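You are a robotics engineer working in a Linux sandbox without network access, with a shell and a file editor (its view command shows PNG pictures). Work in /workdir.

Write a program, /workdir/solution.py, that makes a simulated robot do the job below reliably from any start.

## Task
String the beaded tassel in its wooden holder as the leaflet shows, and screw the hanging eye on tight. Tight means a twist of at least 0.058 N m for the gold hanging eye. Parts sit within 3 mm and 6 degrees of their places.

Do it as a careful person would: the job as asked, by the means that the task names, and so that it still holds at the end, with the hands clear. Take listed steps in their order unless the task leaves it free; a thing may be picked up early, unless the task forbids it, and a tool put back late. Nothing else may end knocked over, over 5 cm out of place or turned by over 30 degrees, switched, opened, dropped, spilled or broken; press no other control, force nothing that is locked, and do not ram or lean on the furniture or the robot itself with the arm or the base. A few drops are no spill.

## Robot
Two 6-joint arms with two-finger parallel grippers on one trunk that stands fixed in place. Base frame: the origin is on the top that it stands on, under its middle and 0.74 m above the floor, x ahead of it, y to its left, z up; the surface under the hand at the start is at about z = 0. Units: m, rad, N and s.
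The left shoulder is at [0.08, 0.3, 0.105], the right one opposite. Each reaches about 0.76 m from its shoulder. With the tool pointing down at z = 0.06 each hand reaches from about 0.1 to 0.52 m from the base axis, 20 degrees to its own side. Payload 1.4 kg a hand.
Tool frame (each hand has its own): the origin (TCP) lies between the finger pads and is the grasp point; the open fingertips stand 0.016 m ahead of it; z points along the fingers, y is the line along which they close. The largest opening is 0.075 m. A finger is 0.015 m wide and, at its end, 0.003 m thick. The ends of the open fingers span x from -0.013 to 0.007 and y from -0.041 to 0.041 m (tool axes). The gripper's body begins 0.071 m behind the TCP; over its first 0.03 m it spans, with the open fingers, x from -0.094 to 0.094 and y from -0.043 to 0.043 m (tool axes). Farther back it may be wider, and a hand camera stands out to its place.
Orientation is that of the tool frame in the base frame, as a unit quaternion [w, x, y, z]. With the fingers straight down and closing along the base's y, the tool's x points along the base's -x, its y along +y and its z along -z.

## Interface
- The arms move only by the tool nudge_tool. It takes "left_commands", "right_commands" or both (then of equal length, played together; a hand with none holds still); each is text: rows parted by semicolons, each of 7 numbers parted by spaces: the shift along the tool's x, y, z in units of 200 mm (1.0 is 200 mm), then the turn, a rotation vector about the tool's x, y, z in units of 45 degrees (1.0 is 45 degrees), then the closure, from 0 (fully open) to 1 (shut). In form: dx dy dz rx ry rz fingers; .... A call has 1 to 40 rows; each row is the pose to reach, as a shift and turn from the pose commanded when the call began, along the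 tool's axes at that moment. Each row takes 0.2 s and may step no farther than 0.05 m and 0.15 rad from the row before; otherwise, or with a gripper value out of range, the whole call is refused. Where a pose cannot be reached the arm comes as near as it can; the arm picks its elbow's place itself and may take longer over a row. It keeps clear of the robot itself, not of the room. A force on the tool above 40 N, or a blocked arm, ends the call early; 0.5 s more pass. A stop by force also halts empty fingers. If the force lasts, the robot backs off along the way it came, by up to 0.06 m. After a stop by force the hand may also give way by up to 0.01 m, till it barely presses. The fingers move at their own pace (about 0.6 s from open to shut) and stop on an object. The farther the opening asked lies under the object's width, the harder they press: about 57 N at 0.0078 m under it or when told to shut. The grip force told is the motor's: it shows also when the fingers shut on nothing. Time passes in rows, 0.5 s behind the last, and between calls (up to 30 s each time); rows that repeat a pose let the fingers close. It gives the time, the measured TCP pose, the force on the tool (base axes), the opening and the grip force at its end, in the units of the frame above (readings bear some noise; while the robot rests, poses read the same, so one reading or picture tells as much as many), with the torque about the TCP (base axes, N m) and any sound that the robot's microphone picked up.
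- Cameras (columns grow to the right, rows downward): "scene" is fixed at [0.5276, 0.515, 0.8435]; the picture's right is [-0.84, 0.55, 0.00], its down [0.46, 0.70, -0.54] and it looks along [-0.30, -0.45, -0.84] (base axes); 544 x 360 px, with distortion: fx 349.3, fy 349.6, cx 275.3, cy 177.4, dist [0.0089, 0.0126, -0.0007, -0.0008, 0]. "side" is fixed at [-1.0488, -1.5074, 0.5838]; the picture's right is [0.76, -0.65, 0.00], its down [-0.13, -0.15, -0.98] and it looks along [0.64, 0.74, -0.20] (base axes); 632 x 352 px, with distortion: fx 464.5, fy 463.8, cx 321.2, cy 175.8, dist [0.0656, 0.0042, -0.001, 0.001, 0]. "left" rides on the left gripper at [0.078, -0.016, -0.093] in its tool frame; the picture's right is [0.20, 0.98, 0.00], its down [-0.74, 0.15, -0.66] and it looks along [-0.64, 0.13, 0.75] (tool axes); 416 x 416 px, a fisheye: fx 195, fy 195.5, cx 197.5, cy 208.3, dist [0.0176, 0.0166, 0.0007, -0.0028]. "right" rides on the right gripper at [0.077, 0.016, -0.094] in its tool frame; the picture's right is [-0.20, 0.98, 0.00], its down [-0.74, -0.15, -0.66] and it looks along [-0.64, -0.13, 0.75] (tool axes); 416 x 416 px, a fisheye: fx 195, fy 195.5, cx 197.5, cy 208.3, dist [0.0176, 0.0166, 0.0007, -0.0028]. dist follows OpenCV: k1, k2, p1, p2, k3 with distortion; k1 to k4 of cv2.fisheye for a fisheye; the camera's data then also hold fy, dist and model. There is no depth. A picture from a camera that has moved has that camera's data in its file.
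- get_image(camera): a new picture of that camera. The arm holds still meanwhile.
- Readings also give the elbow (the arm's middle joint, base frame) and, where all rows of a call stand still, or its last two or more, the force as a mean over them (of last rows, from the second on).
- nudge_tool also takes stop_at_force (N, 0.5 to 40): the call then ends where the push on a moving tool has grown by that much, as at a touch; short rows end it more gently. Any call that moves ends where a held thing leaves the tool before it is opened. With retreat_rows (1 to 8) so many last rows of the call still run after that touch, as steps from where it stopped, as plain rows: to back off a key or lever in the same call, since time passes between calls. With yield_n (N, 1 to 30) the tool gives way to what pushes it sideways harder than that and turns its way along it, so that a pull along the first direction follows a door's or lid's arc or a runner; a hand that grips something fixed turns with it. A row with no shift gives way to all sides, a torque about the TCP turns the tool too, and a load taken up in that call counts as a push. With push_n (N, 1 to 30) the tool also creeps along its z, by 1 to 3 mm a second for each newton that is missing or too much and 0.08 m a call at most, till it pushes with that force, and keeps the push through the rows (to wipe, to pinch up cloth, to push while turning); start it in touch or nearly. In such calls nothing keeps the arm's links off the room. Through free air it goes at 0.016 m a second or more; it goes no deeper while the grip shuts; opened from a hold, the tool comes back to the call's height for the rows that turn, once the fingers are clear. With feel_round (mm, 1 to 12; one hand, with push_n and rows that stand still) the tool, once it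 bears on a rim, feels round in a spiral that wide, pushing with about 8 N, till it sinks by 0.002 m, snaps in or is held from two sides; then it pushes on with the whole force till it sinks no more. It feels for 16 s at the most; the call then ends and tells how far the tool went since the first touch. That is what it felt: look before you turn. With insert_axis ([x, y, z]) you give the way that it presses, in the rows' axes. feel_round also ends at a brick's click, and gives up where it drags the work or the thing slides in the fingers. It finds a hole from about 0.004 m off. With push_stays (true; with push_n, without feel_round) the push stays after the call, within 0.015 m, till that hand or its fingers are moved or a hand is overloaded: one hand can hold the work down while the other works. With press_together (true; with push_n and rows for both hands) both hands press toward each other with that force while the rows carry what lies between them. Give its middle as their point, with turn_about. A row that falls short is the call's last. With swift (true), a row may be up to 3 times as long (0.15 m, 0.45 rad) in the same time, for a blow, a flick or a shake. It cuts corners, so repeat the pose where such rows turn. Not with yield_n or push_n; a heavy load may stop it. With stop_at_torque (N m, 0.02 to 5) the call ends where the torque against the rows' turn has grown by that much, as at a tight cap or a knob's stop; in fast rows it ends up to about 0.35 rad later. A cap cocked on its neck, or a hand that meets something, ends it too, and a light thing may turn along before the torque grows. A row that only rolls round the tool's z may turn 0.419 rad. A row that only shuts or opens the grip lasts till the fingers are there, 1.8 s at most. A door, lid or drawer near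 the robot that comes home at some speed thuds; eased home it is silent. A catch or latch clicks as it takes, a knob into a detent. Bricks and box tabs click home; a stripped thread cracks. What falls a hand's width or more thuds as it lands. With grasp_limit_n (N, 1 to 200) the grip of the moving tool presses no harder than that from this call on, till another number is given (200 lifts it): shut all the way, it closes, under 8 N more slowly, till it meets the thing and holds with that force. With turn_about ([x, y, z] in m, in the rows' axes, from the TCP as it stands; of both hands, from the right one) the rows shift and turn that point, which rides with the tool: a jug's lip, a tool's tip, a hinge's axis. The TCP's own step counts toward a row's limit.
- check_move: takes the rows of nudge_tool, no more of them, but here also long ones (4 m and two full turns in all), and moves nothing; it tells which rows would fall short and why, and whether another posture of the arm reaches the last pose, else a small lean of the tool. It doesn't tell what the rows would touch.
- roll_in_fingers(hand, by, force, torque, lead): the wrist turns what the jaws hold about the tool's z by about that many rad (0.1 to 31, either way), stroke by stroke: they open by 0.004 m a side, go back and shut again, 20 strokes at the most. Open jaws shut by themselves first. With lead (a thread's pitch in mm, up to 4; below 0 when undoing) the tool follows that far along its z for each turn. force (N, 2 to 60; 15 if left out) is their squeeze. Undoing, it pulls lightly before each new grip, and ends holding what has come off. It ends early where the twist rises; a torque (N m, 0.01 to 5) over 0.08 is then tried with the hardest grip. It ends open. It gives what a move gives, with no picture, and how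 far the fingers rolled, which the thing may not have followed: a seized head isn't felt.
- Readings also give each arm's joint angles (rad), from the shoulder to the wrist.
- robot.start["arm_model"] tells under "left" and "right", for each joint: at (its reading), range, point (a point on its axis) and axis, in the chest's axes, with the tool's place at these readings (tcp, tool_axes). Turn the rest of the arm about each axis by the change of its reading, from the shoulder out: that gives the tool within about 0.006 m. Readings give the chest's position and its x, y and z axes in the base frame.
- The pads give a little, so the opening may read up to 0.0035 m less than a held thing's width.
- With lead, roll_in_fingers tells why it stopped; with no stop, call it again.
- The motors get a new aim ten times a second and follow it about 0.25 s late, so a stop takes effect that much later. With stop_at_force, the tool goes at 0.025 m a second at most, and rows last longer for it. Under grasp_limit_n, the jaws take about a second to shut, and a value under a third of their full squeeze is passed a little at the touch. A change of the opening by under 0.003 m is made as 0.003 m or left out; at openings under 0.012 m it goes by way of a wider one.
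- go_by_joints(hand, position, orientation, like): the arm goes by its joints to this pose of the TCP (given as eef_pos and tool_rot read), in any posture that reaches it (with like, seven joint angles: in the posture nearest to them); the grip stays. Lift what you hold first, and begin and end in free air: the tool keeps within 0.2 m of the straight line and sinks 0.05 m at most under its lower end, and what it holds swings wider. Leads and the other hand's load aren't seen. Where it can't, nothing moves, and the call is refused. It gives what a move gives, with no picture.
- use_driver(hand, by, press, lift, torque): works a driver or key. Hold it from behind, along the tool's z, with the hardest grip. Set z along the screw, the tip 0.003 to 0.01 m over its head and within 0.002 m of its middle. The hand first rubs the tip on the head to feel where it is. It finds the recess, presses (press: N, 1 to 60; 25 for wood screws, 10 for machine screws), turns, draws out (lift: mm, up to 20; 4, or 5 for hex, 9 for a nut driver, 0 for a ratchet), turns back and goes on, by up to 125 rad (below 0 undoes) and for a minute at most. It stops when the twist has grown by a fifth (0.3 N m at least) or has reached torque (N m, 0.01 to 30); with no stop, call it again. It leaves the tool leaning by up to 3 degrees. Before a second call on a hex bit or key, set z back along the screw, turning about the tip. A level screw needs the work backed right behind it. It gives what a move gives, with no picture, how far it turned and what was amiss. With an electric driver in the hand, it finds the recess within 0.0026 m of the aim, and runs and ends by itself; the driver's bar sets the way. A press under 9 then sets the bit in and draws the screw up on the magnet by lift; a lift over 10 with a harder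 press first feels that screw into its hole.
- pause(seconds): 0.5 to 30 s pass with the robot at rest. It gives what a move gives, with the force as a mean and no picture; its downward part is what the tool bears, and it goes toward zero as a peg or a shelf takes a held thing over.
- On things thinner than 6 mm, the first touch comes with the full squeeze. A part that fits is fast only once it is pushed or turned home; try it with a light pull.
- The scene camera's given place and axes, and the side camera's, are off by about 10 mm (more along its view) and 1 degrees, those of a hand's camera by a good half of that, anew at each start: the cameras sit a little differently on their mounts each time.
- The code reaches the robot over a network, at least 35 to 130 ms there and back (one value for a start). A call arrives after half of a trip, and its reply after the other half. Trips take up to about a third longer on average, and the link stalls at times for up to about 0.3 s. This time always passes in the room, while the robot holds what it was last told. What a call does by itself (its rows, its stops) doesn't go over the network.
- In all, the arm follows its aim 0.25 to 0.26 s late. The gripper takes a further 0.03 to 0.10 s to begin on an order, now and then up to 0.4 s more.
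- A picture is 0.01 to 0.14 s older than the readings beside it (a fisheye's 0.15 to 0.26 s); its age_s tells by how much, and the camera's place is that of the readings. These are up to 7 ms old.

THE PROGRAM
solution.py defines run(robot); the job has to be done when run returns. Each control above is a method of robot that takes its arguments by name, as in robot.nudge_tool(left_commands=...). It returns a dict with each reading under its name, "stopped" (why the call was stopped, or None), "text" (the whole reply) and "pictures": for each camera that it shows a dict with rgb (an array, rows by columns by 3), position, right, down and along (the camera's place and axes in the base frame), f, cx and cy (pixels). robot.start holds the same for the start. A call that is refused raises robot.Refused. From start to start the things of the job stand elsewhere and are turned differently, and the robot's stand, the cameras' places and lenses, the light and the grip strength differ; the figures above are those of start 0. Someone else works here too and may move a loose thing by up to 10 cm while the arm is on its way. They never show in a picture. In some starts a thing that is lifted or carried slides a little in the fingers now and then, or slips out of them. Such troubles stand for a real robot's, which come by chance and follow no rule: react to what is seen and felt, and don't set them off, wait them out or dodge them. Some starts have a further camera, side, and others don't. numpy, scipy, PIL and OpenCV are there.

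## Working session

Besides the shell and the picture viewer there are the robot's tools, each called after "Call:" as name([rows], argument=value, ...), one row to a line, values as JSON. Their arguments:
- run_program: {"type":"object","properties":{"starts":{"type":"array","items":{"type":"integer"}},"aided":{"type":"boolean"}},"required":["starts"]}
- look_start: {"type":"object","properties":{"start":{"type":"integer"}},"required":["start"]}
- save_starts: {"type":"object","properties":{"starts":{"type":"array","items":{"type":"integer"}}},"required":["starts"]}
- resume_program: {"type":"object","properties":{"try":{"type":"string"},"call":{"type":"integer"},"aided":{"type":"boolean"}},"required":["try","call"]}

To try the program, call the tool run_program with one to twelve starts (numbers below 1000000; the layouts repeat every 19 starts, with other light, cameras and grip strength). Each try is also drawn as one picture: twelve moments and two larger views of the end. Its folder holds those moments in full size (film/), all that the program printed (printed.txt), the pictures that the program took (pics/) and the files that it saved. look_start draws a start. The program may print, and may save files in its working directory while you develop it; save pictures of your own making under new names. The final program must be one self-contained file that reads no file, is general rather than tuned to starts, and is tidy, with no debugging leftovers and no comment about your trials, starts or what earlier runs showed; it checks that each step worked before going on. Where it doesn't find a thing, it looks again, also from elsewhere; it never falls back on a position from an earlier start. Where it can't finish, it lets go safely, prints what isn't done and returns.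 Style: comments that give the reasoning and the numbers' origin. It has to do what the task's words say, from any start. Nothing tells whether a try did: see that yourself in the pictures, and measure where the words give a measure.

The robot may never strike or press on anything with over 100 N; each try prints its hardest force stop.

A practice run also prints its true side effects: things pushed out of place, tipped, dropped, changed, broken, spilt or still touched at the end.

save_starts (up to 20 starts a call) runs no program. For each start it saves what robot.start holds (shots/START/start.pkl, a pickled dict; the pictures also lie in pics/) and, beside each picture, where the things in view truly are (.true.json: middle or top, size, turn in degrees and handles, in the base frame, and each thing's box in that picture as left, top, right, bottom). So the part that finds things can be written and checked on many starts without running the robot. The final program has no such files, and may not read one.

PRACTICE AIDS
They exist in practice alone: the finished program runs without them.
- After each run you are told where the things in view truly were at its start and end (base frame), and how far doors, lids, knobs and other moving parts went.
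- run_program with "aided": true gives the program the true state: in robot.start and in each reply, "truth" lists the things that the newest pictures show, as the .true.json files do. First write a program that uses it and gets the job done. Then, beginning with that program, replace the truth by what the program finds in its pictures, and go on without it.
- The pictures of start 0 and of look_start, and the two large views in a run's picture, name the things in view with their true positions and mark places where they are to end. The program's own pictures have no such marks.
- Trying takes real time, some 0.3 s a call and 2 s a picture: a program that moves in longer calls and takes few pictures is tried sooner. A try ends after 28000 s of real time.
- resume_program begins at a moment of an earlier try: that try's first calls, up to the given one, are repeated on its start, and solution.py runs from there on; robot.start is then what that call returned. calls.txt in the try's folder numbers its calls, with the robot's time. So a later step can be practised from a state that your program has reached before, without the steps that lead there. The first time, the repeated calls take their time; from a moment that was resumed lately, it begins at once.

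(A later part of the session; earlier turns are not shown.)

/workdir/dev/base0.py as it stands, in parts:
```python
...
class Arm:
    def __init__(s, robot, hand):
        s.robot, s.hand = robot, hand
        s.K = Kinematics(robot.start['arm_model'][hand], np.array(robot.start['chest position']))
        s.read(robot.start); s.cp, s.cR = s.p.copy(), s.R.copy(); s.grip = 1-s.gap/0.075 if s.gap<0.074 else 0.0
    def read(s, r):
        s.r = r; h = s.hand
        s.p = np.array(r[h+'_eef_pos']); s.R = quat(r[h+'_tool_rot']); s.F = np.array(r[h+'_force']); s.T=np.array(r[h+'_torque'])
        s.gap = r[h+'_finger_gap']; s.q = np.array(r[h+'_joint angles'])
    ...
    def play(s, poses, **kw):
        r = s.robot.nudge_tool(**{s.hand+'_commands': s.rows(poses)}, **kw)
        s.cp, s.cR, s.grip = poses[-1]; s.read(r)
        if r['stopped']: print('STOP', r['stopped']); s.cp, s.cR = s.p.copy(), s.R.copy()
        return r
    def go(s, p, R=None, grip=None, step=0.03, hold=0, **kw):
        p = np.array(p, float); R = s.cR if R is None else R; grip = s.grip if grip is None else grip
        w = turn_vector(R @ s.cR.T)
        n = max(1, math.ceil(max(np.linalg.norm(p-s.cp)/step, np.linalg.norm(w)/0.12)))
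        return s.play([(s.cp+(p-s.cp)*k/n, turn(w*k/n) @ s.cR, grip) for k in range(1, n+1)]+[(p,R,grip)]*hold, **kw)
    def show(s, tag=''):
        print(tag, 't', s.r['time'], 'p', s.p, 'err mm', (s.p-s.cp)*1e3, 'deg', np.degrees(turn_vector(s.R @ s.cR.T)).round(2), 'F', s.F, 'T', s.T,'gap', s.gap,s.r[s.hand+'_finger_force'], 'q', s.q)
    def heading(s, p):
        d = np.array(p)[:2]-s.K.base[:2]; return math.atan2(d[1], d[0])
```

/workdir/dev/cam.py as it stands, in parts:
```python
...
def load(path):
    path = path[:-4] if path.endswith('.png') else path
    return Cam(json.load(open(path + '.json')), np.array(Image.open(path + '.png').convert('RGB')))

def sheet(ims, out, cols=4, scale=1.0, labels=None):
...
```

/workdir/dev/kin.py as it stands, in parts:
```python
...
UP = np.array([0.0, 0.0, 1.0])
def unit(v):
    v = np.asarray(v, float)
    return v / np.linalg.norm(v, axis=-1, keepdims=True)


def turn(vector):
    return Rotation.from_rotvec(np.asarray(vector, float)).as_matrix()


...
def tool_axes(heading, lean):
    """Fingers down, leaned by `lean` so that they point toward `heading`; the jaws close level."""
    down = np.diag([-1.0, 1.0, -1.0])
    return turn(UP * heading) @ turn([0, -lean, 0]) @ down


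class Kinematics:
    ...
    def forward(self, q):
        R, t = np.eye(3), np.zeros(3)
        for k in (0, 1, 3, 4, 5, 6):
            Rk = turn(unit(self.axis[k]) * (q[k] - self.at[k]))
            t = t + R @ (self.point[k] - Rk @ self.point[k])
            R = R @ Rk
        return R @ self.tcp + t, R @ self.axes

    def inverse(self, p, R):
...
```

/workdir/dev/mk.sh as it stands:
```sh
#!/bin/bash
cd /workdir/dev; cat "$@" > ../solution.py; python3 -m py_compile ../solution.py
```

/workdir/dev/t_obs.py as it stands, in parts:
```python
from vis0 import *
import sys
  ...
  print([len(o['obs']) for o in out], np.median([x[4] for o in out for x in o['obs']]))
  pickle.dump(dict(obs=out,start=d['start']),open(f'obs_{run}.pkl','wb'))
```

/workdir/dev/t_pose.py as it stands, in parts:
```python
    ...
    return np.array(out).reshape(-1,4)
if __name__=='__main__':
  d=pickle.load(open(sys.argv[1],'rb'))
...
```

```bash
cd /workdir/dev; cat > t_cal.py <<'EOF'
from cam import *
import sys
np.set_printoptions(precision=2,suppress=True,linewidth=190)
JJ=(0,1,3,4,5,6)
def frames(K,q):
    R,t=np.eye(3),np.zeros(3); out=[]
    for k in JJ:
        Rk=turn(unit(K.axis[k])*(q[k]-K.at[k])); t=t+R@(K.point[k]-Rk@K.point[k]); R=R@Rk
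        out.append((R@K.point[k]+t,R@unit(K.axis[k]),R,t))
    return out
def grav(K,q):
    fr=frames(K,q); p=K.point
    com=[p[0],(p[1]+p[3])/2,(p[3]+p[4])/2,(p[4]+p[5])/2,(p[5]+p[6])/2, K.tcp+K.axes@[-0.04,0,-0.085]]; m=[0.1,1.24,0.85,0.46,0.35,0.55]
    W=[f[2]@c+f[3] for f,c in zip(fr,com)]
    return np.array([sum(np.cross(W[j]-fr[i][0],-9.81*m[j]*UP)@fr[i][1] for j in range(i,6)) for i in range(6)])
def jac(K,q,p):
    return np.array([np.r_[np.cross(f[1],p-f[0]),f[1]] for f in frames(K,q)]).T
if __name__=='__main__':
 for run in sys.argv[2:]:
  D=pickle.load(open(f'obs_{run}.pkl','rb')); st=D['start']
  for h in ('left','right'):
    K=Kinematics(st['arm_model'][h],np.array(st['chest position'])); O=[o for o in D['obs'] if o['hand']==h]
    prev=K.at
    for o in O:
        o['g']=grav(K,o['q']); o['J']=jac(K,o['q'],o['camp']); o['dir']=np.sign(o['q']-prev)[list(JJ)]; prev=o['q']
    lm=sorted({x[1] for o in O for x in o['obs']})
    mode=sys.argv[1]
    def f(x,det=False):
        off,comp,back,sg,mount=x[:6],x[6:12],x[12:18],x[18:24],x[24:30]; L=x[31:].reshape(-1,3); r=[]; rr=[]
        for o in O:
            dq=np.radians(off+('c' in mode)*comp*o['g']+('b' in mode)*back*o['dir']+('s' in mode)*sg*np.tanh(o['g']/0.05)); d=o['J']@dq
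            Rc=turn(d[3:])@o['camR']@turn(np.radians(mount[3:])); pc=o['camp']+d[:3]+o['camR']@mount[:3]*1e-3
            for nm,P,X,_,_ in o['obs']:
                Y=(np.array(P)+L[lm.index(P)]*1e-3-pc)@Rc; r+=list((unit(Y)-unit(X))*195/0.4); rr.append(np.linalg.norm(X)/np.linalg.norm(Y)-1)
        if det: return np.array(r).reshape(-1,3)*0.4,np.array(rr)
        return np.r_[r,off/3,comp/5,back/2,sg/2,mount/[5,5,7,.7,.7,.7],x[30],(L/[.3,.3,.1]).ravel()]
    s=least_squares(f,np.zeros(31+3*len(lm)),loss='soft_l1',f_scale=2); x=s.x; r,rr=f(x,True)
    print(run,h,'rms px',np.sqrt((r**2).sum(1).mean()).round(2),'range',rr.mean().round(3),rr.std().round(3),'\n  off',x[:6],'comp',x[6:12],'\n  back',x[12:18],'sign',x[18:24],'mount',x[24:30])
 print(np.array([o['g'] for o in O]).mean(0),np.array([o['g'] for o in O]).std(0))
EOF
python3 t_cal.py cbs 005_start10 005_start29 005_start48; python3 t_cal.py o 005_start10 005_start29 005_start48 | grep rms;  python3 t_cal.py c 005_start10 005_start29 005_start48 | grep rms
```

```text
005_start10 left rms px 0.8 range 0.014 0.03 
  off [-0.25 -0.58  1.07 -1.76 -2.13 -0.62] comp [ 0.    0.1  -0.03 -0.66 -0.63 -0.71] 
  back [-0.01 -0.08 -0.04 -0.02 -0.08  0.03] sign [-0.   -0.25  0.47 -0.75 -0.18 -2.76] mount [-2.34  2.46 -1.7  -1.15 -0.33  0.36]
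005_start10 right rms px 3.67 range 0.048 0.068 
  off [ 0.07  0.29  1.24 -1.21  1.01 -1.57] comp [-0.    0.06 -0.44  0.92 -4.    0.11] 
  back [-0.08 -0.11 -0.   -0.12 -0.17 -0.25] sign [-0.    0.13  0.55  0.23  0.29  0.36] mount [ 5.57 -1.77  1.35 -0.5   0.07 -0.41]
005_start29 left rms px 1.27 range 0.038 0.06 
  off [-0.45 -1.8   2.07 -2.84 -2.68 -0.93] comp [ 0.    0.23 -0.09 -0.05  4.76 -0.02] 
  back [-0.08 -0.1  -0.02 -0.03 -0.08 -0.24] sign [ 0.   -0.78  0.89 -0.44 -0.22 -0.05] mount [-0.13  5.87  4.32  0.23 -0.18  0.81]
005_start29 right rms px 2.62 range 0.037 0.059 
  off [-0.08  0.19  2.58 -0.87  0.48 -1.74] comp [ 0.    0.08 -0.77  1.38 -2.89  0.24] 
  back [-0.15 -0.11  0.01 -0.08 -0.14 -0.15] sign [ 0.    0.08  1.09 -0.45  0.31  0.78] mount [ 2.81  0.34 -0.13 -0.18 -0.13 -0.2 ]
005_start48 left rms px 0.82 range 0.05 0.078 
  off [-0.17 -1.55  0.93 -1.71 -2.07 -0.77] comp [ 0.    0.19  0.09  0.26  7.94 -0.08] 
  back [-0.15 -0.05  0.03 -0.01 -0.19 -0.23] sign [-0.   -0.68  0.41 -0.66 -0.53 -0.25] mount [-5.66  5.84  8.79 -0.83 -0.08  0.19]
005_start48 right rms px 2.67 range 0.045 0.074 
  off [ 0.35  0.14  1.83 -1.08  1.05 -0.38] comp [ 0.    0.04 -0.33  0.65 -0.51  0.17] 
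  back [-0.17 -0.05  0.01 -0.1  -0.19 -0.2 ] sign [-0.    0.06  0.79 -1.09 -0.18  0.57] mount [ 0.63  7.51  4.97  0.23  0.3  -0.05]
[ 0.    4.02  4.85  0.58 -0.01 -0.  ] [0.   2.4  0.31 0.33 0.06 0.  ]
005_start10 left rms px 1.13 range 0.01 0.03 
005_start10 right rms px 3.76 range 0.047 0.069 
005_start29 left rms px 1.7 range 0.034 0.059 
005_start29 right rms px 3.05 range 0.034 0.06 
005_start48 left rms px 1.16 range 0.052 0.078 
005_start48 right rms px 2.89 range 0.045 0.074 
005_start10 left rms px 0.87 range 0.012 0.03 
005_start10 right rms px 3.72 range 0.048 0.068 
005_start29 left rms px 1.37 range 0.036 0.059 
005_start29 right rms px 2.91 range 0.036 0.059 
005_start48 left rms px 1.04 range 0.053 0.078 
005_start48 right rms px 2.84 range 0.046 0.073 
```

```bash
cd /workdir/dev; python3 - <<'EOF'
s=open('t_cal.py').read()
s=s.replace("rr.append(np.linalg.norm(X)/np.linalg.norm(Y)-1)","rr.append((list(BEADS).index(nm),195*BEADS[nm][1]/2*(1/np.linalg.norm(X)-1/np.linalg.norm(Y)),np.linalg.norm(Y)))").replace("from cam import *","from vis0 import *")
s=s.replace("loss='soft_l1',f_scale=2","loss='cauchy',f_scale=2.5")
s=s.replace("print(run,h,'rms px',np.sqrt((r**2).sum(1).mean()).round(2),'range',rr.mean().round(3),rr.std().round(3),","n=np.linalg.norm(r,axis=1); print(run,h,'rms px',np.percentile(n,[50,75,90]),(n>3).sum(),len(n),'radius bias',np.array([np.median(rr[rr[:,0]==k,1]) for k in range(6)]),")
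open('t_cal.py','w').write(s)
EOF
python3 -W ignore t_cal.py cb 005_start10 005_start29 005_start48; python3 -W ignore t_cal.py o 005_start10 005_start29 005_start48 | grep rms | cut -c1-60;  python3 -W ignore t_cal.py c 005_start10 005_start29 005_start48 | grep rms| cut -c1-60
```

```text
005_start10 left rms px [0.63 0.85 1.04] 0 67 radius bias [-0.02  0.14 -0.32 -0.13   nan -0.02] 
  off [-0.06 -0.49  0.57 -2.41 -1.98 -0.71] comp [-0.    0.1   0.12 -0.73 -1.86 -1.88] 
  back [-0.07 -0.06 -0.04 -0.02 -0.09  0.01] sign [-0.  0.  0.  0.  0.  0.] mount [-2.22  3.48 -0.78 -1.04 -0.32  0.16]
005_start10 right rms px [0.79 1.15 1.59] 4 91 radius bias [ 0.04  0.77 -0.65 -0.49  0.32 -0.27] 
  off [ 0.19  1.33  1.57 -0.9   1.16 -1.4 ] comp [ 0.    0.01 -0.42  0.36 -1.41  0.18] 
  back [-0.09 -0.15 -0.02 -0.12 -0.13 -0.22] sign [ 0. -0.  0.  0. -0. -0.] mount [ 4.78 -0.7  -0.21 -0.5   0.19 -0.34]
005_start29 left rms px [0.73 1.19 1.84] 3 78 radius bias [-0.21 -0.05 -0.62 -0.24   nan  0.02] 
  off [-0.42 -2.59  2.63 -3.04 -2.67 -1.16] comp [-0.    0.23 -0.08  0.08  2.63 -0.1 ] 
  back [-0.1  -0.09 -0.02 -0.05 -0.08 -0.22] sign [ 0.  0. -0.  0.  0.  0.] mount [-0.95  5.47  5.72  0.25 -0.07  0.67]
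005_start29 right rms px [0.46 0.79 1.13] 7 95 radius bias [ 0.23  0.48 -0.5  -0.28 -0.03 -0.13] 
  off [ 0.12  0.3   0.24 -0.93  0.66 -1.27] comp [-0.    0.07 -0.09  0.59 -0.2   0.44] 
  back [-0.14 -0.07  0.04 -0.08 -0.13 -0.19] sign [-0. -0.  0.  0.  0.  0.] mount [ 1.28 -0.06  0.36  0.03  0.15 -0.28]
005_start48 left rms px [0.48 0.75 1.06] 0 71 radius bias [-0.19 -0.05 -0.64 -0.27 -1.69 -0.07] 
  off [-0.05 -1.47  1.06 -2.3  -2.01 -0.79] comp [-0.    0.15  0.08  0.17  1.84 -0.03] 
  back [-0.13 -0.02  0.02 -0.01 -0.19 -0.23] sign [-0.  0. -0. -0. -0. -0.] mount [-4.71  6.24  9.   -0.87 -0.21 -0.02]
005_start48 right rms px [0.51 0.92 1.54] 7 97 radius bias [ 0.07  0.35 -0.72 -0.28  0.05 -0.16] 
  off [ 0.36  0.17  2.35 -1.85  0.97  0.32] comp [ 0.    0.03 -0.3   0.52 -1.6   0.2 ] 
  back [-0.16 -0.03  0.01 -0.09 -0.2  -0.19] sign [-0.  0.  0.  0.  0. -0.] mount [-1.26  6.53  6.55  0.15  0.73 -0.55]
[ 0.    4.02  4.85  0.58 -0.01 -0.  ] [0.   2.4  0.31 0.33 0.06 0.  ]
005_start10 left rms px [0.83 1.16 1.67] 0 67 radius bias [ 
005_start10 right rms px [0.81 1.4  2.31] 8 91 radius bias [
005_start29 left rms px [0.81 1.55 2.53] 4 78 radius bias [-
005_start29 right rms px [0.81 1.42 2.08] 7 95 radius bias [
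005_start48 left rms px [0.8  1.2  1.73] 0 71 radius bias [-
005_start48 right rms px [0.99 1.45 2.31] 8 97 radius bias [
005_start10 left rms px [0.69 0.98 1.04] 0 67 radius bias [-
005_start10 right rms px [0.83 1.46 2.25] 6 91 radius bias [
005_start29 left rms px [0.74 1.13 2.08] 3 78 radius bias [-
005_start29 right rms px [0.76 1.4  2.1 ] 7 95 radius bias [
005_start48 left rms px [0.67 0.96 1.51] 0 71 radius bias [-
005_start48 right rms px [1.04 1.58 2.41] 7 97 radius bias [
```

```bash
cd /workdir/dev
cat > e4.py <<'EOF'
import pickle
def run(robot):
    L = Arm(robot, 'left'); Rr = Arm(robot,'right'); out={}
    for A in (L,Rr):
        sg=1 if A.hand=='left' else -1
        A.cp=np.array([0.4,0.2935*sg,0.12]); A.cR=tool_axes(0,0)
        A.show('start'); A.go(A.cp); A.show('null')
        P=np.array([0.38,0.15*sg,0.225]); A.go(A.cp+[-0.01,0,0.04]); A.go(P,tool_axes(A.heading(P),0.45))
        q0=A.K.inverse(A.cp,A.cR); rec=[]
        def cmd(dq):
            p,R=A.K.forward(q0+dq); A.play([(p,R,0)]); rec.append((dq,A.K.inverse(A.p,A.R)-q0,A.F,A.T))
        pat=np.array([1,1,0,1,1,1,1.])
        for v in list(np.arange(0,0.04,0.002))+list(np.arange(0.04,-0.04,-0.002))+list(np.arange(-0.04,0.001,0.002))+[0]*5: cmd(pat*v)
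        for v in list(np.arange(0,0.04,0.008))+list(np.arange(0.04,-0.04,-0.008))+list(np.arange(-0.04,0.001,0.008)): cmd(pat*v)
        out[A.hand]=rec
        A.go([0.36,0.29*sg,0.22],tool_axes(0,0.45))
    pickle.dump(out,open('log.pkl','wb'))
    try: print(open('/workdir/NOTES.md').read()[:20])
    except Exception as e: print(e)
EOF
./mk.sh kin.py base0.py e4.py
```

```text
(no output)
```

Call:
run_program(starts=[10,29], aided=true)

```text
start 10: the program ran to its end; ended at 191 s after 222 calls; force stops 0; side effects: none; picture: runs/006_start10/film.png
truly, at the start (base frame, m): red tassel skirt middle [0.08, -0.023, 0.099], turned 85.0 degrees; gold bell cap middle [0.399, -0.024, 0.008], turned -17.0 degrees; red cord mould middle [0.336, -0.236, 0.012], turned 163.0 degrees; gold spacer ring middle [0.199, -0.197, 0.005], turned 86.0 degrees; green bead middle [0.297, 0.221, 0.011], turned 159.0 degrees; gold spacer ring middle [0.276, 0.155, 0.005], turned -41.0 degrees; white bead middle [0.197, -0.125, 0.009], turned 27.0 degrees; black bead middle [0.41, 0.316, 0.008], turned 159.0 degrees; gold hanging eye middle [0.488, -0.274, 0.009], turned 83.0 degrees; beaded tassel leaflet middle [0.635, -0.107, 0.133], turned -88.0 degrees
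truly, at the end (base frame, m): red tassel skirt middle [0.08, -0.023, 0.099], turned 85.0 degrees; gold bell cap middle [0.399, -0.024, 0.008], turned -17.0 degrees; red cord mould middle [0.336, -0.236, 0.012], turned 163.0 degrees; gold spacer ring middle [0.199, -0.197, 0.005], turned 86.0 degrees; green bead middle [0.297, 0.221, 0.011], turned 159.0 degrees; gold spacer ring middle [0.276, 0.155, 0.005], turned -41.0 degrees; white bead middle [0.197, -0.125, 0.009], turned 27.0 degrees; black bead middle [0.41, 0.316, 0.008], turned 159.0 degrees; gold hanging eye middle [0.488, -0.274, 0.009], turned 83.0 degrees; beaded tassel leaflet middle [0.635, -0.107, 0.133], turned -88.0 degrees
start t 0.0 p [0.3977 0.2933 0.1151] err mm [-2.3 -0.2 -4.9] deg [-0.69  0.46  0.46] F [-0.4  0.  -0.3] T [-0.01 -0.01 -0.02] gap 0.0749 0.0 q [0.01  0.438 0.    1.332 1.382 1.557 0.019]
null t 0.8 p [0.3977 0.293  0.115 ] err mm [-2.3 -0.5 -5. ] deg [-0.8   0.46  0.57] F [-0.7 -0.4 -1.5] T [ 0.01 -0.01  0.  ] gap 0.0749 0.1 q [0.01  0.438 0.    1.332 1.382 1.557 0.019]
start t 0.0 p [ 0.3979 -0.2933  0.1228] err mm [-2.1  0.2  2.8] deg [ 0.92  0.92 -0.57] F [-0.1  0.7  0.2] T [0.02 0.01 0.02] gap 0.0749 0.0 q [0.009 0.447 0.    1.288 1.421 1.555 0.019]
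null t 95.8 p [ 0.3978 -0.2933  0.1227] err mm [-2.2  0.2  2.7] deg [ 0.92  0.92 -0.57] F [0.3 0.3 0.5] T [ 0.   -0.01  0.01] gap 0.0749 0.1 q [0.009 0.447 0.    1.29  1.421 1.555 0.019]
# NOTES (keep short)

start 29: the program ran to its end; ended at 175 s after 222 calls; force stops 0; side effects: none; picture: runs/006_start29/film.png
truly, at the start (base frame, m): red tassel skirt middle [0.08, -0.023, 0.099], turned 85.0 degrees; gold bell cap middle [0.399, -0.024, 0.008], turned -17.0 degrees; red cord mould middle [0.336, -0.236, 0.012], turned 163.0 degrees; gold spacer ring middle [0.199, -0.197, 0.005], turned 86.0 degrees; green bead middle [0.297, 0.221, 0.011], turned 159.0 degrees; gold spacer ring middle [0.276, 0.155, 0.005], turned -41.0 degrees; white bead middle [0.197, -0.125, 0.009], turned 27.0 degrees; black bead middle [0.41, 0.316, 0.008], turned 159.0 degrees; gold hanging eye middle [0.488, -0.274, 0.009], turned 83.0 degrees; beaded tassel leaflet middle [0.635, -0.107, 0.133], turned -88.0 degrees
truly, at the end (base frame, m): red tassel skirt middle [0.08, -0.023, 0.099], turned 85.0 degrees; gold bell cap middle [0.399, -0.024, 0.008], turned -17.0 degrees; red cord mould middle [0.336, -0.236, 0.012], turned 163.0 degrees; gold spacer ring middle [0.199, -0.197, 0.005], turned 86.0 degrees; green bead middle [0.297, 0.221, 0.011], turned 159.0 degrees; gold spacer ring middle [0.276, 0.155, 0.005], turned -41.0 degrees; white bead middle [0.197, -0.125, 0.009], turned 27.0 degrees; black bead middle [0.41, 0.316, 0.008], turned 159.0 degrees; gold hanging eye middle [0.488, -0.274, 0.009], turned 83.0 degrees; beaded tassel leaflet middle [0.635, -0.107, 0.133], turned -88.0 degrees
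start t 0.0 p [0.3976 0.2934 0.1152] err mm [-2.4 -0.1 -4.8] deg [-0.69  0.57  0.46] F [ 1.2 -0.3 -1.4] T [0.02 0.   0.01] gap 0.0751 0.0 q [0.01  0.438 0.    1.332 1.382 1.557 0.019]
null t 0.8 p [0.3977 0.2931 0.1152] err mm [-2.3 -0.4 -4.8] deg [-0.8   0.46  0.46] F [ 0.1 -0.9 -0.1] T [-0.01  0.01  0.02] gap 0.0751 0.2 q [0.01  0.438 0.    1.332 1.382 1.557 0.019]
start t 0.0 p [ 0.398  -0.2933  0.1226] err mm [-2.   0.2  2.6] deg [ 0.92  0.92 -0.57] F [ 0.5  0.1 -0.2] T [0.07 0.   0.01] gap 0.0751 0.1 q [0.009 0.447 0.    1.288 1.421 1.555 0.019]
null t 87.8 p [ 0.3979 -0.2932  0.1226] err mm [-2.1  0.3  2.6] deg [ 0.92  0.92 -0.57] F [-0.3  0.4 -0.9] T [ 0.01 -0.01  0.02] gap 0.0751 0.2 q [0.009 0.447 0.    1.29  1.421 1.555 0.019]
# NOTES (keep short)
```

```bash
cd /workdir/dev; cat >> cam.py <<'EOF'

def plot(series, w=260, h=200, title='', ylim=None):
    im=np.full((h,w,3),255,np.uint8); cols=[(200,0,0),(0,130,0),(0,0,220),(200,120,0),(130,0,160),(0,150,150)]
    xs=np.concatenate([np.asarray(s[0],float) for s in series]); ys=np.concatenate([np.asarray(s[1],float) for s in series])
    x0,x1=xs.min(),xs.max(); y0,y1=ylim or (ys.min(),ys.max())
    f=lambda x,y:np.stack([10+(np.asarray(x)-x0)/(x1-x0+1e-12)*(w-20),h-8-(np.asarray(y)-y0)/(y1-y0+1e-12)*(h-28)],-1).round().astype(np.int32)
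    cv2.polylines(im,[f([x0,x1],[0,0])],False,(180,180,180))
    for s,c in zip(series,cols): cv2.polylines(im,[f(*s)],False,c,1,cv2.LINE_AA)
    cv2.putText(im,f'{title} [{y0:.3g},{y1:.3g}]',(2,12),0,0.4,(0,0,0),1,cv2.LINE_AA); return im
EOF
python3 -c "
from cam import *
ims=[]
for run in ('10','29'):
  d=pickle.load(open(f'../runs/006_start{run}/log.pkl','rb'))
  for h in d:
    c=np.array([r[0] for r in d[h]]); q=np.array([r[1] for r in d[h]])
    for j in (0,1,3,4,5,6): ims.append(plot([(np.arange(len(c)),(c-q)[:,j]*1e3),(np.arange(len(c)),c[:,j]*1e3/2)],title=f'{h} J{j+1}',ylim=(-30,30)))
sheet(ims,'../v/a.png',6)
"
```

```text
(no output)
```

View /workdir/v/a.png

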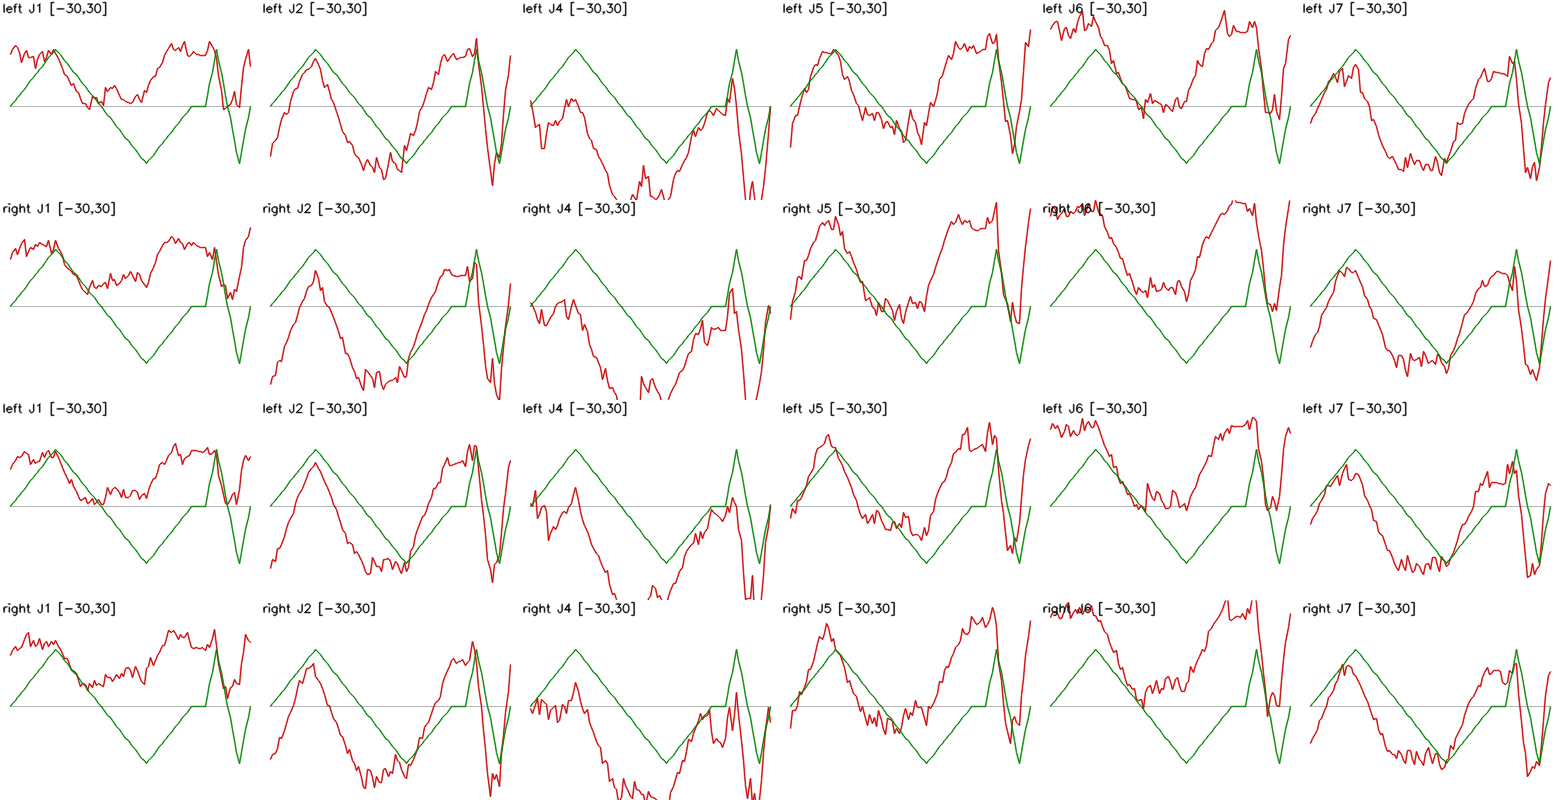

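```bash
cd /workdir/dev; cat > t_kp.py <<'EOF'
from t_cal import *
for run in ('10','29'):
  d=pickle.load(open(f'../runs/006_start{run}/log.pkl','rb')); st=pickle.load(open(f'obs_005_start{run}.pkl','rb'))['start']
  for h in d:
    sg=1 if h=='left' else -1
    K=Kinematics(st['arm_model'][h],np.array(st['chest position'])); P=np.array([0.38,0.15*sg,0.225]); q0=K.inverse(P,tool_axes(math.atan2(P[1]-0.3*sg,0.32),0.45))
    e=np.array([r[0]-r[1] for r in d[h]])[:,list(JJ)]
    tau=np.array([jac(K,q0+r[1],K.forward(q0+r[1])[0]).T@np.r_[r[2],r[3]] for r in d[h]])
    out=[]
    for j in range(6):
        a,b=np.polyfit(e[:,j],tau[:,j],1); out.append((a,-b/a*1e3,np.std(tau[:,j]-a*e[:,j]-b)/abs(a)*1e3))
    print(run,h,'kp, zero(mrad), noise(mrad)\n',np.array(out).T)
EOF
python3 t_kp.py
```

```text
10 left kp, zero(mrad), noise(mrad)
 [[-16.11 -18.29 -22.19  -1.84   4.1   -3.31]
 [ 12.67   0.24 -17.97 -30.31  17.56  -4.11]
 [ 10.32  14.31  14.69 140.63  19.61   9.12]]
10 right kp, zero(mrad), noise(mrad)
 [[-15.97 -13.66 -18.97  -1.41   3.45  -3.34]
 [ 15.22  -4.29 -17.46 -24.8   21.45  -5.23]
 [ 12.47  22.08  19.2  191.12  26.93  10.72]]
29 left kp, zero(mrad), noise(mrad)
 [[-13.57 -19.2  -25.12  -6.52   3.05  -3.14]
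 [ 10.04  -2.28 -20.55 -12.24  13.62  -5.9 ]
 [ 11.96  15.5   11.68  35.03  25.14   9.31]]
29 right kp, zero(mrad), noise(mrad)
 [[-21.9  -17.78 -21.73  -5.18   3.52  -3.46]
 [ 15.15  -4.39 -16.87  -4.    17.75  -4.29]
 [  7.72  11.69  13.34  45.17  24.36   9.1 ]]
```

```bash
cd /workdir/dev; cat > p1_geom.py <<'EOF'
import itertools
import math

import cv2
import numpy as np
from scipy.optimize import least_squares
from scipy.spatial.transform import Rotation

X, Y, UP = np.eye(3)
MM = 0.001
DEG = math.pi / 180


# ---------------------------------------------------------------- geometry

def unit(v):
    v = np.asarray(v, float)
    return v / np.maximum(np.linalg.norm(v, axis=-1, keepdims=True), 1e-12)


def length(v):
    return np.linalg.norm(v, axis=-1)


def turn(vector):
    """Rotation matrices of rotation vectors."""
    vector = np.asarray(vector, float)
    return Rotation.from_rotvec(vector.reshape(-1, 3)).as_matrix().reshape(vector.shape + (3,))


def about(axis, angle):
    return turn(np.multiply.outer(angle, axis))


def turn_vector(matrix):
    return Rotation.from_matrix(matrix).as_rotvec()


def turn_onto(a, b):
    """The shortest rotation that takes direction a to direction b."""
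    axis = np.cross(a, b)
    return turn(unit(axis) * math.atan2(length(axis), np.dot(a, b)))


def apply(matrix, vector):
    return np.einsum("...ij,...j->...i", matrix, vector)


def wrap(angle):
    return (angle + math.pi) % (2 * math.pi) - math.pi


def bearing(v):
    return np.arctan2(v[..., 1], v[..., 0])


def level(heading):
    return np.stack([np.cos(heading), np.sin(heading), np.zeros_like(heading)], -1)


def tool_axes(heading, lean):
    """Fingers down, then leaned to point toward the heading. The jaws close level and the camera is behind."""
    return about(UP, heading) @ about(-Y, lean) @ np.diag([-1.0, 1.0, -1.0])


class Kinematics:
    """One arm in closed form: a base turn, three pitch joints in one plane, a side swing and a roll."""
    JOINTS = [0, 1, 3, 4, 5, 6]  # the third of the seven readings belongs to no joint

    def __init__(self, model, chest):
        at, point, axis = (np.array(model[key]) for key in ("at", "point", "axis"))
        point = point + chest
        wrist = point[6] + axis[6] * ((point[5] - point[6]) @ axis[6])
        self.tcp, self.axes = np.array(model["tcp"]) + chest, np.array(model["tool_axes"]).T
        self.range = np.array(model["range"])[self.JOINTS]
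        self.side = np.sign(axis[0][2])
        self.base = np.array([*point[0][:2], point[1][2]])
        self.offset = length(point[1] - self.base)
        self.upper, self.fore = length(point[3] - point[1]), length(point[4] - point[3])
        self.crank = at[1] + at[3] - math.acos((point[4] - point[3])[2] / self.fore)
        self.link = length(wrist - point[4])
        self.hand = (self.tcp - wrist) @ self.axes

    def chain(self, q):
        """Shoulder, elbow, forearm's end, wrist and TCP, and the tool's axes."""
        yaw, pitch = self.side * q[..., 0], q[..., 1] + q[..., 2] + q[..., 3]
        out = level(yaw)
        points = [self.base + self.offset * out]
        for size, angle in ((self.upper, q[..., 1]), (self.fore, q[..., 1] + q[..., 2] - self.crank),
                            (self.link, pitch)):
            points.append(points[-1] + size * (np.sin(angle)[..., None] * out + np.cos(angle)[..., None] * UP))
        axes = (about(UP, yaw) @ about(Y, pitch) @ about(X, self.side * (q[..., 4] - math.pi / 2))
                @ about(UP, self.side * q[..., 5]))
        return np.stack(points + [points[-1] + axes @ self.hand], -2), axes

    def forward(self, q):
        points, axes = self.chain(q)
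        return points[..., -1, :], axes

    def inverse(self, tcp, axes):
        """Joint angles with the elbow up; the elbow's is NaN where the arm is too short."""
        wrist = tcp - axes @ self.hand - self.base
        yaw = bearing(wrist)
        local = about(-UP, yaw) @ axes
        x, z = local[..., 0], local[..., 2]
        pitch = np.arctan2(z[..., 0], z[..., 2]) % (2 * math.pi)
        out = length(wrist[..., :2]) - self.offset - self.link * np.sin(pitch)
        up = wrist[..., 2] - self.link * np.cos(pitch)
        cos = (out ** 2 + up ** 2 - self.upper ** 2 - self.fore ** 2) / (2 * self.upper * self.fore)
        bend = np.arccos(np.clip(cos, -1, 1))
        lift = np.arctan2(out, up) - np.arctan2(self.fore * np.sin(bend), self.upper + self.fore * np.cos(bend))
        elbow = np.where(abs(cos) <= 1, bend + self.crank, np.nan)
        unrolled = np.stack([np.cos(pitch), 0 * pitch, -np.sin(pitch)], -1)
        roll = np.arctan2((np.cross(unrolled, x) * z).sum(-1), (unrolled * x).sum(-1))
        swing = math.pi / 2 - self.side * np.arcsin(np.clip(z[..., 1], -1, 1))
        return np.stack([self.side * yaw, lift, elbow, pitch - lift - elbow, swing, self.side * roll], -1)

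    def slack(self, q):
        """The least room (rad) to a joint's limit, or to an elbow within 0.35 rad of straight."""
        room = np.minimum(q - self.range[:, 0], self.range[:, 1] - q).min(-1)
        return np.nan_to_num(np.minimum(room, q[..., 2] - self.crank - 0.35), nan=-1.0)

    def jacobian(self, q, point):
        """Shift and turn, per radian of each joint, of a point given in the tool's axes."""
        tcp, axes = self.forward(q[..., None, :] + 1e-5 * np.eye(7, 6))
        spot = tcp + axes @ point
        spin = (axes[..., :6, :, :] - axes[..., 6:, :, :]) @ np.swapaxes(axes[..., 6:, :, :], -1, -2)
        rows = np.concatenate([spot[..., :6, :] - spot[..., 6:, :], spin[..., [2, 0, 1], [1, 2, 0]]], -1)
        return np.swapaxes(rows, -1, -2) / 1e-5


EOF
cat > t_k2.py <<'EOF'
from p1_geom import *
import kin,pickle
np.set_printoptions(precision=4,suppress=True,linewidth=150)
d=pickle.load(open('../shots/3/start.pkl','rb')); rng=np.random.default_rng(0)
for h in ('left','right'):
    K=Kinematics(d['arm_model'][h],np.array(d['chest position'])); K0=kin.Kinematics(d['arm_model'][h],np.array(d['chest position']))
    q=K0.at+rng.uniform(-.5,.5,7); q[2]=0; p0,R0=K0.forward(q); p,R=K.forward(q[K.JOINTS]); print(p-p0,abs(R-R0).max(),K.inverse(p,R)-q[K.JOINTS])
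    print(K.jacobian(q[K.JOINTS],np.zeros(3)), K.jacobian(np.array([q[K.JOINTS]]*3),np.zeros(3)).shape)
EOF
python3 t_k2.py | head -8
cat > e5.py <<'EOF'
import pickle
np.set_printoptions(precision=1,suppress=True,linewidth=170)
def quat(q): return Rotation.from_quat([q[1], q[2], q[3], q[0]]).as_matrix()
def run(robot):
    log=[]
    for h,sg in (('left',1),('right',-1)):
        K=Kinematics(robot.start['arm_model'][h],np.array(robot.start['chest position'])); S={}
        def read(r): S['r']=r; S['q']=K.inverse(np.array(r[h+'_eef_pos']),quat(r[h+'_tool_rot'])); S['p']=np.array(r[h+'_eef_pos'])
        def sync(q):
            p,R=K.forward(q); x=Rotation.from_matrix(R).as_quat(); t=S['r']['time']
            read(robot.go_by_joints(hand=h,position=p.tolist(),orientation=[x[3],*x[:3]],like=np.insert(q,2,0).tolist())); S['c']=q.copy(); print('sync',round(S['r']['time']-t,1),(q-S['q'])*1e3,S['r']['stopped'])
        def play(qs,g=0,**kw):
            cp,cR=K.forward(S['c']); P,R=K.forward(np.array(qs))
            read(robot.nudge_tool(**{h+'_commands':';'.join(' '.join('%.5f'%v for v in [*((p-cp)@cR/0.2),*(turn_vector(cR.T@r)/(math.pi/4)),g]) for p,r in zip(P,R))},**kw)); S['c']=np.array(qs[-1])
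        def go(q,g=0,n=None,**kw):
            n=n or int(abs(q-S['c']).sum()/0.1)+1; play(np.linspace(S['c'],q,n+1)[1:],g,**kw)
        def loop(tag):
            q0=S['c'].copy(); pat=np.array([1,1,-1,1,1,1.]); a=[];b=[]
            for k in range(2):
                go(q0-0.05*pat); go(q0,n=5); a.append((q0-S['q'])*pat); go(q0+0.05*pat); go(q0,n=5); b.append((q0-S['q'])*pat)
            a=np.mean(a,0)*1e3;b=np.mean(b,0)*1e3; print(h,tag,'centre',(a+b)/2*pat,'half',(a-b)/2)
        def pose(p,lean,dh=0): p=np.array(p)*[1,sg,1]; return K.inverse(p,tool_axes(bearing(p-K.base)+dh*sg,lean))
        read(robot.start); S['c']=S['q'].copy()
        go(pose([0.36,0.27,0.13],0.1)); loop('unsynced')
        sync(S['c']); loop('synced')
        go(pose([0.36,0.14,0.23],0.45)); loop('high')
        sync(S['c']); loop('high synced')
        go(pose([0.25,0.33,0.13],0.3)); loop('near')
        go(pose([0.28,0.33 if sg>0 else 0.31,0.06],0.1))
        for g in (0,0.25,0.5,0.75,1,0):
            play([S['c']]*2,g); r=robot.get_image(camera=h); log.append(dict(hand=h,pic=r['pictures'][h],gap=S['r'][h+'_finger_gap'],q=S['q']))
        for lim in (4,):
            p,R=K.forward(S['c']); play([K.inverse(p-UP*z,R) for z in np.arange(0.005,0.075,0.005)],0.6,stop_at_force=lim)
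            print(S['r']['stopped'],S['p']*1e3,S['r'][h+'_force'],S['r']['time']); S['c']=S['q'].copy()
            play([S['c']],0.6); print('null',S['p']*1e3,S['r'][h+'_force'])
            p,R=K.forward(S['c']); go(K.inverse(p+UP*0.06,R)); loop('after stop')
            sync(S['c']); loop('after stop synced')
    pickle.dump(dict(log=log,start=robot.start),open('log.pkl','wb'))
EOF
./mk.sh p1_geom.py e5.py
```

```text
[ 0. -0. -0.] 0.00012400468135959075 [-0.  0. -0.  0.  0. -0.]
[[ 0.0144  0.1992 -0.0565 -0.2263  0.0001  0.0054]
 [-0.3114 -0.0293  0.0083  0.0333  0.1571 -0.0415]
 [ 0.     -0.286  -0.232  -0.0471  0.055  -0.0136]
 [ 0.      0.1455  0.1455  0.1455  0.9145 -0.4044]
 [-0.      0.9894  0.9894  0.9894 -0.1345 -0.332 ]
 [-1.      0.      0.      0.      0.3816  0.8522]] (3, 6, 6)
[ 0.0001 -0.     -0.    ] 0.00015488073710667738 [-0. -0.  0. -0.  0.  0.]
```

Call:
run_program(starts=[10,67], aided=true)

```text
start 10: the program ran to its end; ended at 223 s after 156 calls; force stops 0; side effects: none; picture: runs/007_start10/film.png
truly, at the start (base frame, m): red tassel skirt middle [0.08, -0.023, 0.099], turned 85.0 degrees; gold bell cap middle [0.399, -0.024, 0.008], turned -17.0 degrees; red cord mould middle [0.336, -0.236, 0.012], turned 163.0 degrees; gold spacer ring middle [0.199, -0.197, 0.005], turned 86.0 degrees; green bead middle [0.297, 0.221, 0.011], turned 159.0 degrees; gold spacer ring middle [0.276, 0.155, 0.005], turned -41.0 degrees; white bead middle [0.197, -0.125, 0.009], turned 27.0 degrees; black bead middle [0.41, 0.316, 0.008], turned 159.0 degrees; gold hanging eye middle [0.488, -0.274, 0.009], turned 83.0 degrees; beaded tassel leaflet middle [0.635, -0.107, 0.133], turned -88.0 degrees
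truly, at the end (base frame, m): red tassel skirt middle [0.08, -0.023, 0.099], turned 85.0 degrees; gold bell cap middle [0.399, -0.024, 0.008], turned -17.0 degrees; red cord mould middle [0.336, -0.236, 0.012], turned 163.0 degrees; gold spacer ring middle [0.199, -0.197, 0.005], turned 86.0 degrees; green bead middle [0.297, 0.221, 0.011], turned 159.0 degrees; gold spacer ring middle [0.276, 0.155, 0.005], turned -41.0 degrees; white bead middle [0.197, -0.125, 0.009], turned 27.0 degrees; black bead middle [0.41, 0.316, 0.008], turned 159.0 degrees; gold hanging eye middle [0.488, -0.274, 0.009], turned 83.0 degrees; beaded tassel leaflet middle [0.635, -0.107, 0.133], turned -88.0 degrees
left unsynced centre [-0.1 -4.8 -3.6  0.3  0.1 -0.6] half [ 8.6 22.7 22.1 18.1 14.8 17.5]
sync 0.8 [ -5.9 -26.5  17.9 -15.9 -10.6 -15.4] None
left synced centre [-0.8 -5.  -0.3 -0.3 -1.6 -1.2] half [ 7.9 23.  21.8 17.  15.2 15.8]
left high centre [-0.1 -2.2 -4.8  2.1 -0.5 -0.4] half [ 6.9 18.6 19.1 17.9 14.3 17.2]
sync 0.8 [ -5.1 -24.   16.1 -13.8 -11.9 -15.1] None
left high synced centre [-1.8 -2.  -3.6 -0.6 -1.7 -0.8] half [ 9.6 21.2 21.4 18.9 15.9 18.6]
left near centre [ 0.7  0.1 -6.9  2.2 -0.9 -0.1] half [ 9.3  9.3 20.1 18.6 14.7 17.2]
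stopped in row 13 (left hand): the force on the tool changed by as much as was asked; the commanded pose now lies on the row's line, as far along as the tool got [280.3 331.2  16.1] [-0.7, -0.1, 3.2] 84.6
null [280.3 331.1  16.2] [-1.7, -0.2, 1.5]
left after stop centre [  0.6 -15.5   4.3  -5.5   8.2  12.2] half [ 7.8 18.2 21.8 17.7 14.7 17.1]
sync 0.9 [ -5.5 -12.7  11.5 -12.5  -5.3  -3.3] None
left after stop synced centre [ 0.5 -3.1 -3.7  0.5 -0.2 -0.1] half [ 8.5 16.  19.9 16.1 16.2 19.2]
right unsynced centre [ 0.3 -3.5 -4.8  1.3  1.6  0.4] half [ 6.3 21.3 20.6 17.1 18.2 16. ]
sync 0.9 [ -8.7 -24.7  14.5 -14.6 -16.6 -13.3] None
right synced centre [ 2.1 -2.1 -6.5  1.1  2.2 -0.3] half [ 7.4 21.  19.8 17.1 16.8 16.7]
right high centre [-1.7 -5.7 -3.6  0.5 -1.5 -1.3] half [ 8.3 18.6 17.  17.6 19.  17.7]
sync 0.8 [ -5.9 -24.3  13.1 -15.6 -14.9 -15.2] None
right high synced centre [ 1.3 -1.7 -5.6 -0.5  2.   0.8] half [ 9.3 20.8 22.6 20.3 18.9 17.8]
right near centre [ 1.9 -4.8 -1.4 -1.   0.4  0.9] half [10.3 11.5 21.7 17.1 19.  18.6]
stopped in row 13 (right hand): the force on the tool changed by as much as was asked; the commanded pose now lies on the row's line, as far along as the tool got [ 281.4 -312.7   16.3] [0.0, -1.0, 3.5] 196.9
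null [ 281.4 -312.7   16.4] [-0.4, -0.6, 1.2]
right after stop centre [-2.8 -3.5 -4.1  0.9  1.   1.5] half [ 8.8 16.1 22.9 19.1 16.6 16.5]
sync 0.9 [ -8.9 -16.3  13.6 -13.3 -13.3 -10.3] None
right after stop synced centre [ 0.4 -0.8 -4.8  1.3  1.1  1.2] half [ 7.6 14.7 19.8 16.9 17.6 16.7]

start 67: the program ran to its end; ended at 225 s after 156 calls; force stops 0; side effects: none; picture: runs/007_start67/film.png
truly, at the start (base frame, m): red tassel skirt middle [0.08, -0.023, 0.099], turned 85.0 degrees; gold bell cap middle [0.399, -0.024, 0.008], turned -17.0 degrees; red cord mould middle [0.336, -0.236, 0.012], turned 163.0 degrees; gold spacer ring middle [0.199, -0.197, 0.005], turned 86.0 degrees; green bead middle [0.297, 0.221, 0.011], turned 159.0 degrees; gold spacer ring middle [0.276, 0.155, 0.005], turned -41.0 degrees; white bead middle [0.197, -0.125, 0.009], turned 27.0 degrees; black bead middle [0.41, 0.316, 0.008], turned 159.0 degrees; gold hanging eye middle [0.488, -0.274, 0.009], turned 83.0 degrees; beaded tassel leaflet middle [0.635, -0.107, 0.133], turned -88.0 degrees
truly, at the end (base frame, m): red tassel skirt middle [0.08, -0.023, 0.099], turned 85.0 degrees; gold bell cap middle [0.399, -0.024, 0.008], turned -17.0 degrees; red cord mould middle [0.336, -0.236, 0.012], turned 163.0 degrees; gold spacer ring middle [0.199, -0.197, 0.005], turned 86.0 degrees; green bead middle [0.297, 0.221, 0.011], turned 159.0 degrees; gold spacer ring middle [0.276, 0.155, 0.005], turned -41.0 degrees; white bead middle [0.197, -0.125, 0.009], turned 27.0 degrees; black bead middle [0.41, 0.316, 0.008], turned 159.0 degrees; gold hanging eye middle [0.488, -0.274, 0.009], turned 83.0 degrees; beaded tassel leaflet middle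 [0.635, -0.107, 0.133], turned -88.0 degrees
left unsynced centre [ 2.  -4.6 -0.9 -1.5  2.2 -0.1] half [ 8.2 20.1 18.6 15.3 16.  18.5]
sync 0.8 [ -3.7 -25.4  17.2 -14.2 -10.5 -11.2] None
left synced centre [ 2.4 -2.1 -2.9  0.1  1.1  0.9] half [ 7.2 21.4 20.6 16.9 14.8 17.1]
left high centre [ 0.7 -3.3 -3.8 -0.3 -0.1  0.1] half [ 9.3 22.9 23.8 21.3 16.  18.5]
sync 0.8 [ -9.5 -26.2  22.4 -21.3 -17.1 -18.9] None
left high synced centre [-0.6 -2.6 -5.   1.  -1.   0.7] half [ 8.6 21.4 21.  19.  15.8 19.5]
left near centre [ 0.3 -3.4 -0.9 -1.8 -0.  -0. ] half [ 7.7 10.7 20.5 17.  14.2 16.2]
stopped in row 13 (left hand): the force on the tool changed by as much as was asked; the commanded pose now lies on the row's line, as far along as the tool got [280.2 332.   16. ] [0.0, -0.2, 3.0] 86.0
null [280.2 332.   16.1] [-0.7, 0.0, 0.2]
left after stop centre [-2.2 -8.9  2.4 -5.   6.3  9.9] half [10.1 16.4 20.2 14.8 16.6 16.8]
sync 0.8 [ -5.9 -19.6  15.  -13.2  -3.6  -3.8] None
left after stop synced centre [ 0.1  0.1 -5.   1.8  0.1  1.5] half [ 9.4 16.1 20.7 17.8 16.4 19.1]
right unsynced centre [ 0.9 -6.2 -2.  -1.3  0.8  0.5] half [ 9.3 21.  20.4 16.8 19.4 18.5]
sync 0.8 [ -9.1 -24.6  15.7 -14.  -16.9 -17.7] None
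right synced centre [ 1.1 -3.4 -3.6 -0.   1.7  0.7] half [10.4 20.7 18.9 16.2 20.6 19.4]
right high centre [-0.2 -5.  -2.6 -1.9  0.2 -0.5] half [ 8.9 22.2 24.7 21.5 18.1 17.7]
sync 0.9 [ -6.7 -20.3  12.9 -15.  -13.9 -13.9] None
right high synced centre [-0.2 -5.9 -1.  -1.  -0.2 -0.2] half [ 8.6 17.6 18.3 17.2 18.3 16. ]
right near centre [ 0.5  2.2 -5.2  0.1  0.6  0.6] half [10.  10.5 21.2 18.  20.3 20. ]
stopped in row 13 (right hand): the force on the tool changed by as much as was asked; the commanded pose now lies on the row's line, as far along as the tool got [ 280.8 -312.9   16.4] [-0.5, -1.4, 3.2] 198.9
null [ 280.8 -312.7   16.4] [-1.3, -1.2, 1.2]
right after stop centre [ -6.1 -10.8   4.6 -10.3   9.8  14.8] half [ 9.9 17.2 22.  17.4 19.2 19.5]
sync 0.8 [-10.1 -16.7  17.2 -16.4  -8.9  -1.7] None
right after stop synced centre [ 1.2 -2.8 -2.7 -0.2  1.1 -0.5] half [ 8.1 14.6 19.8 17.4 16.6 17.8]
```

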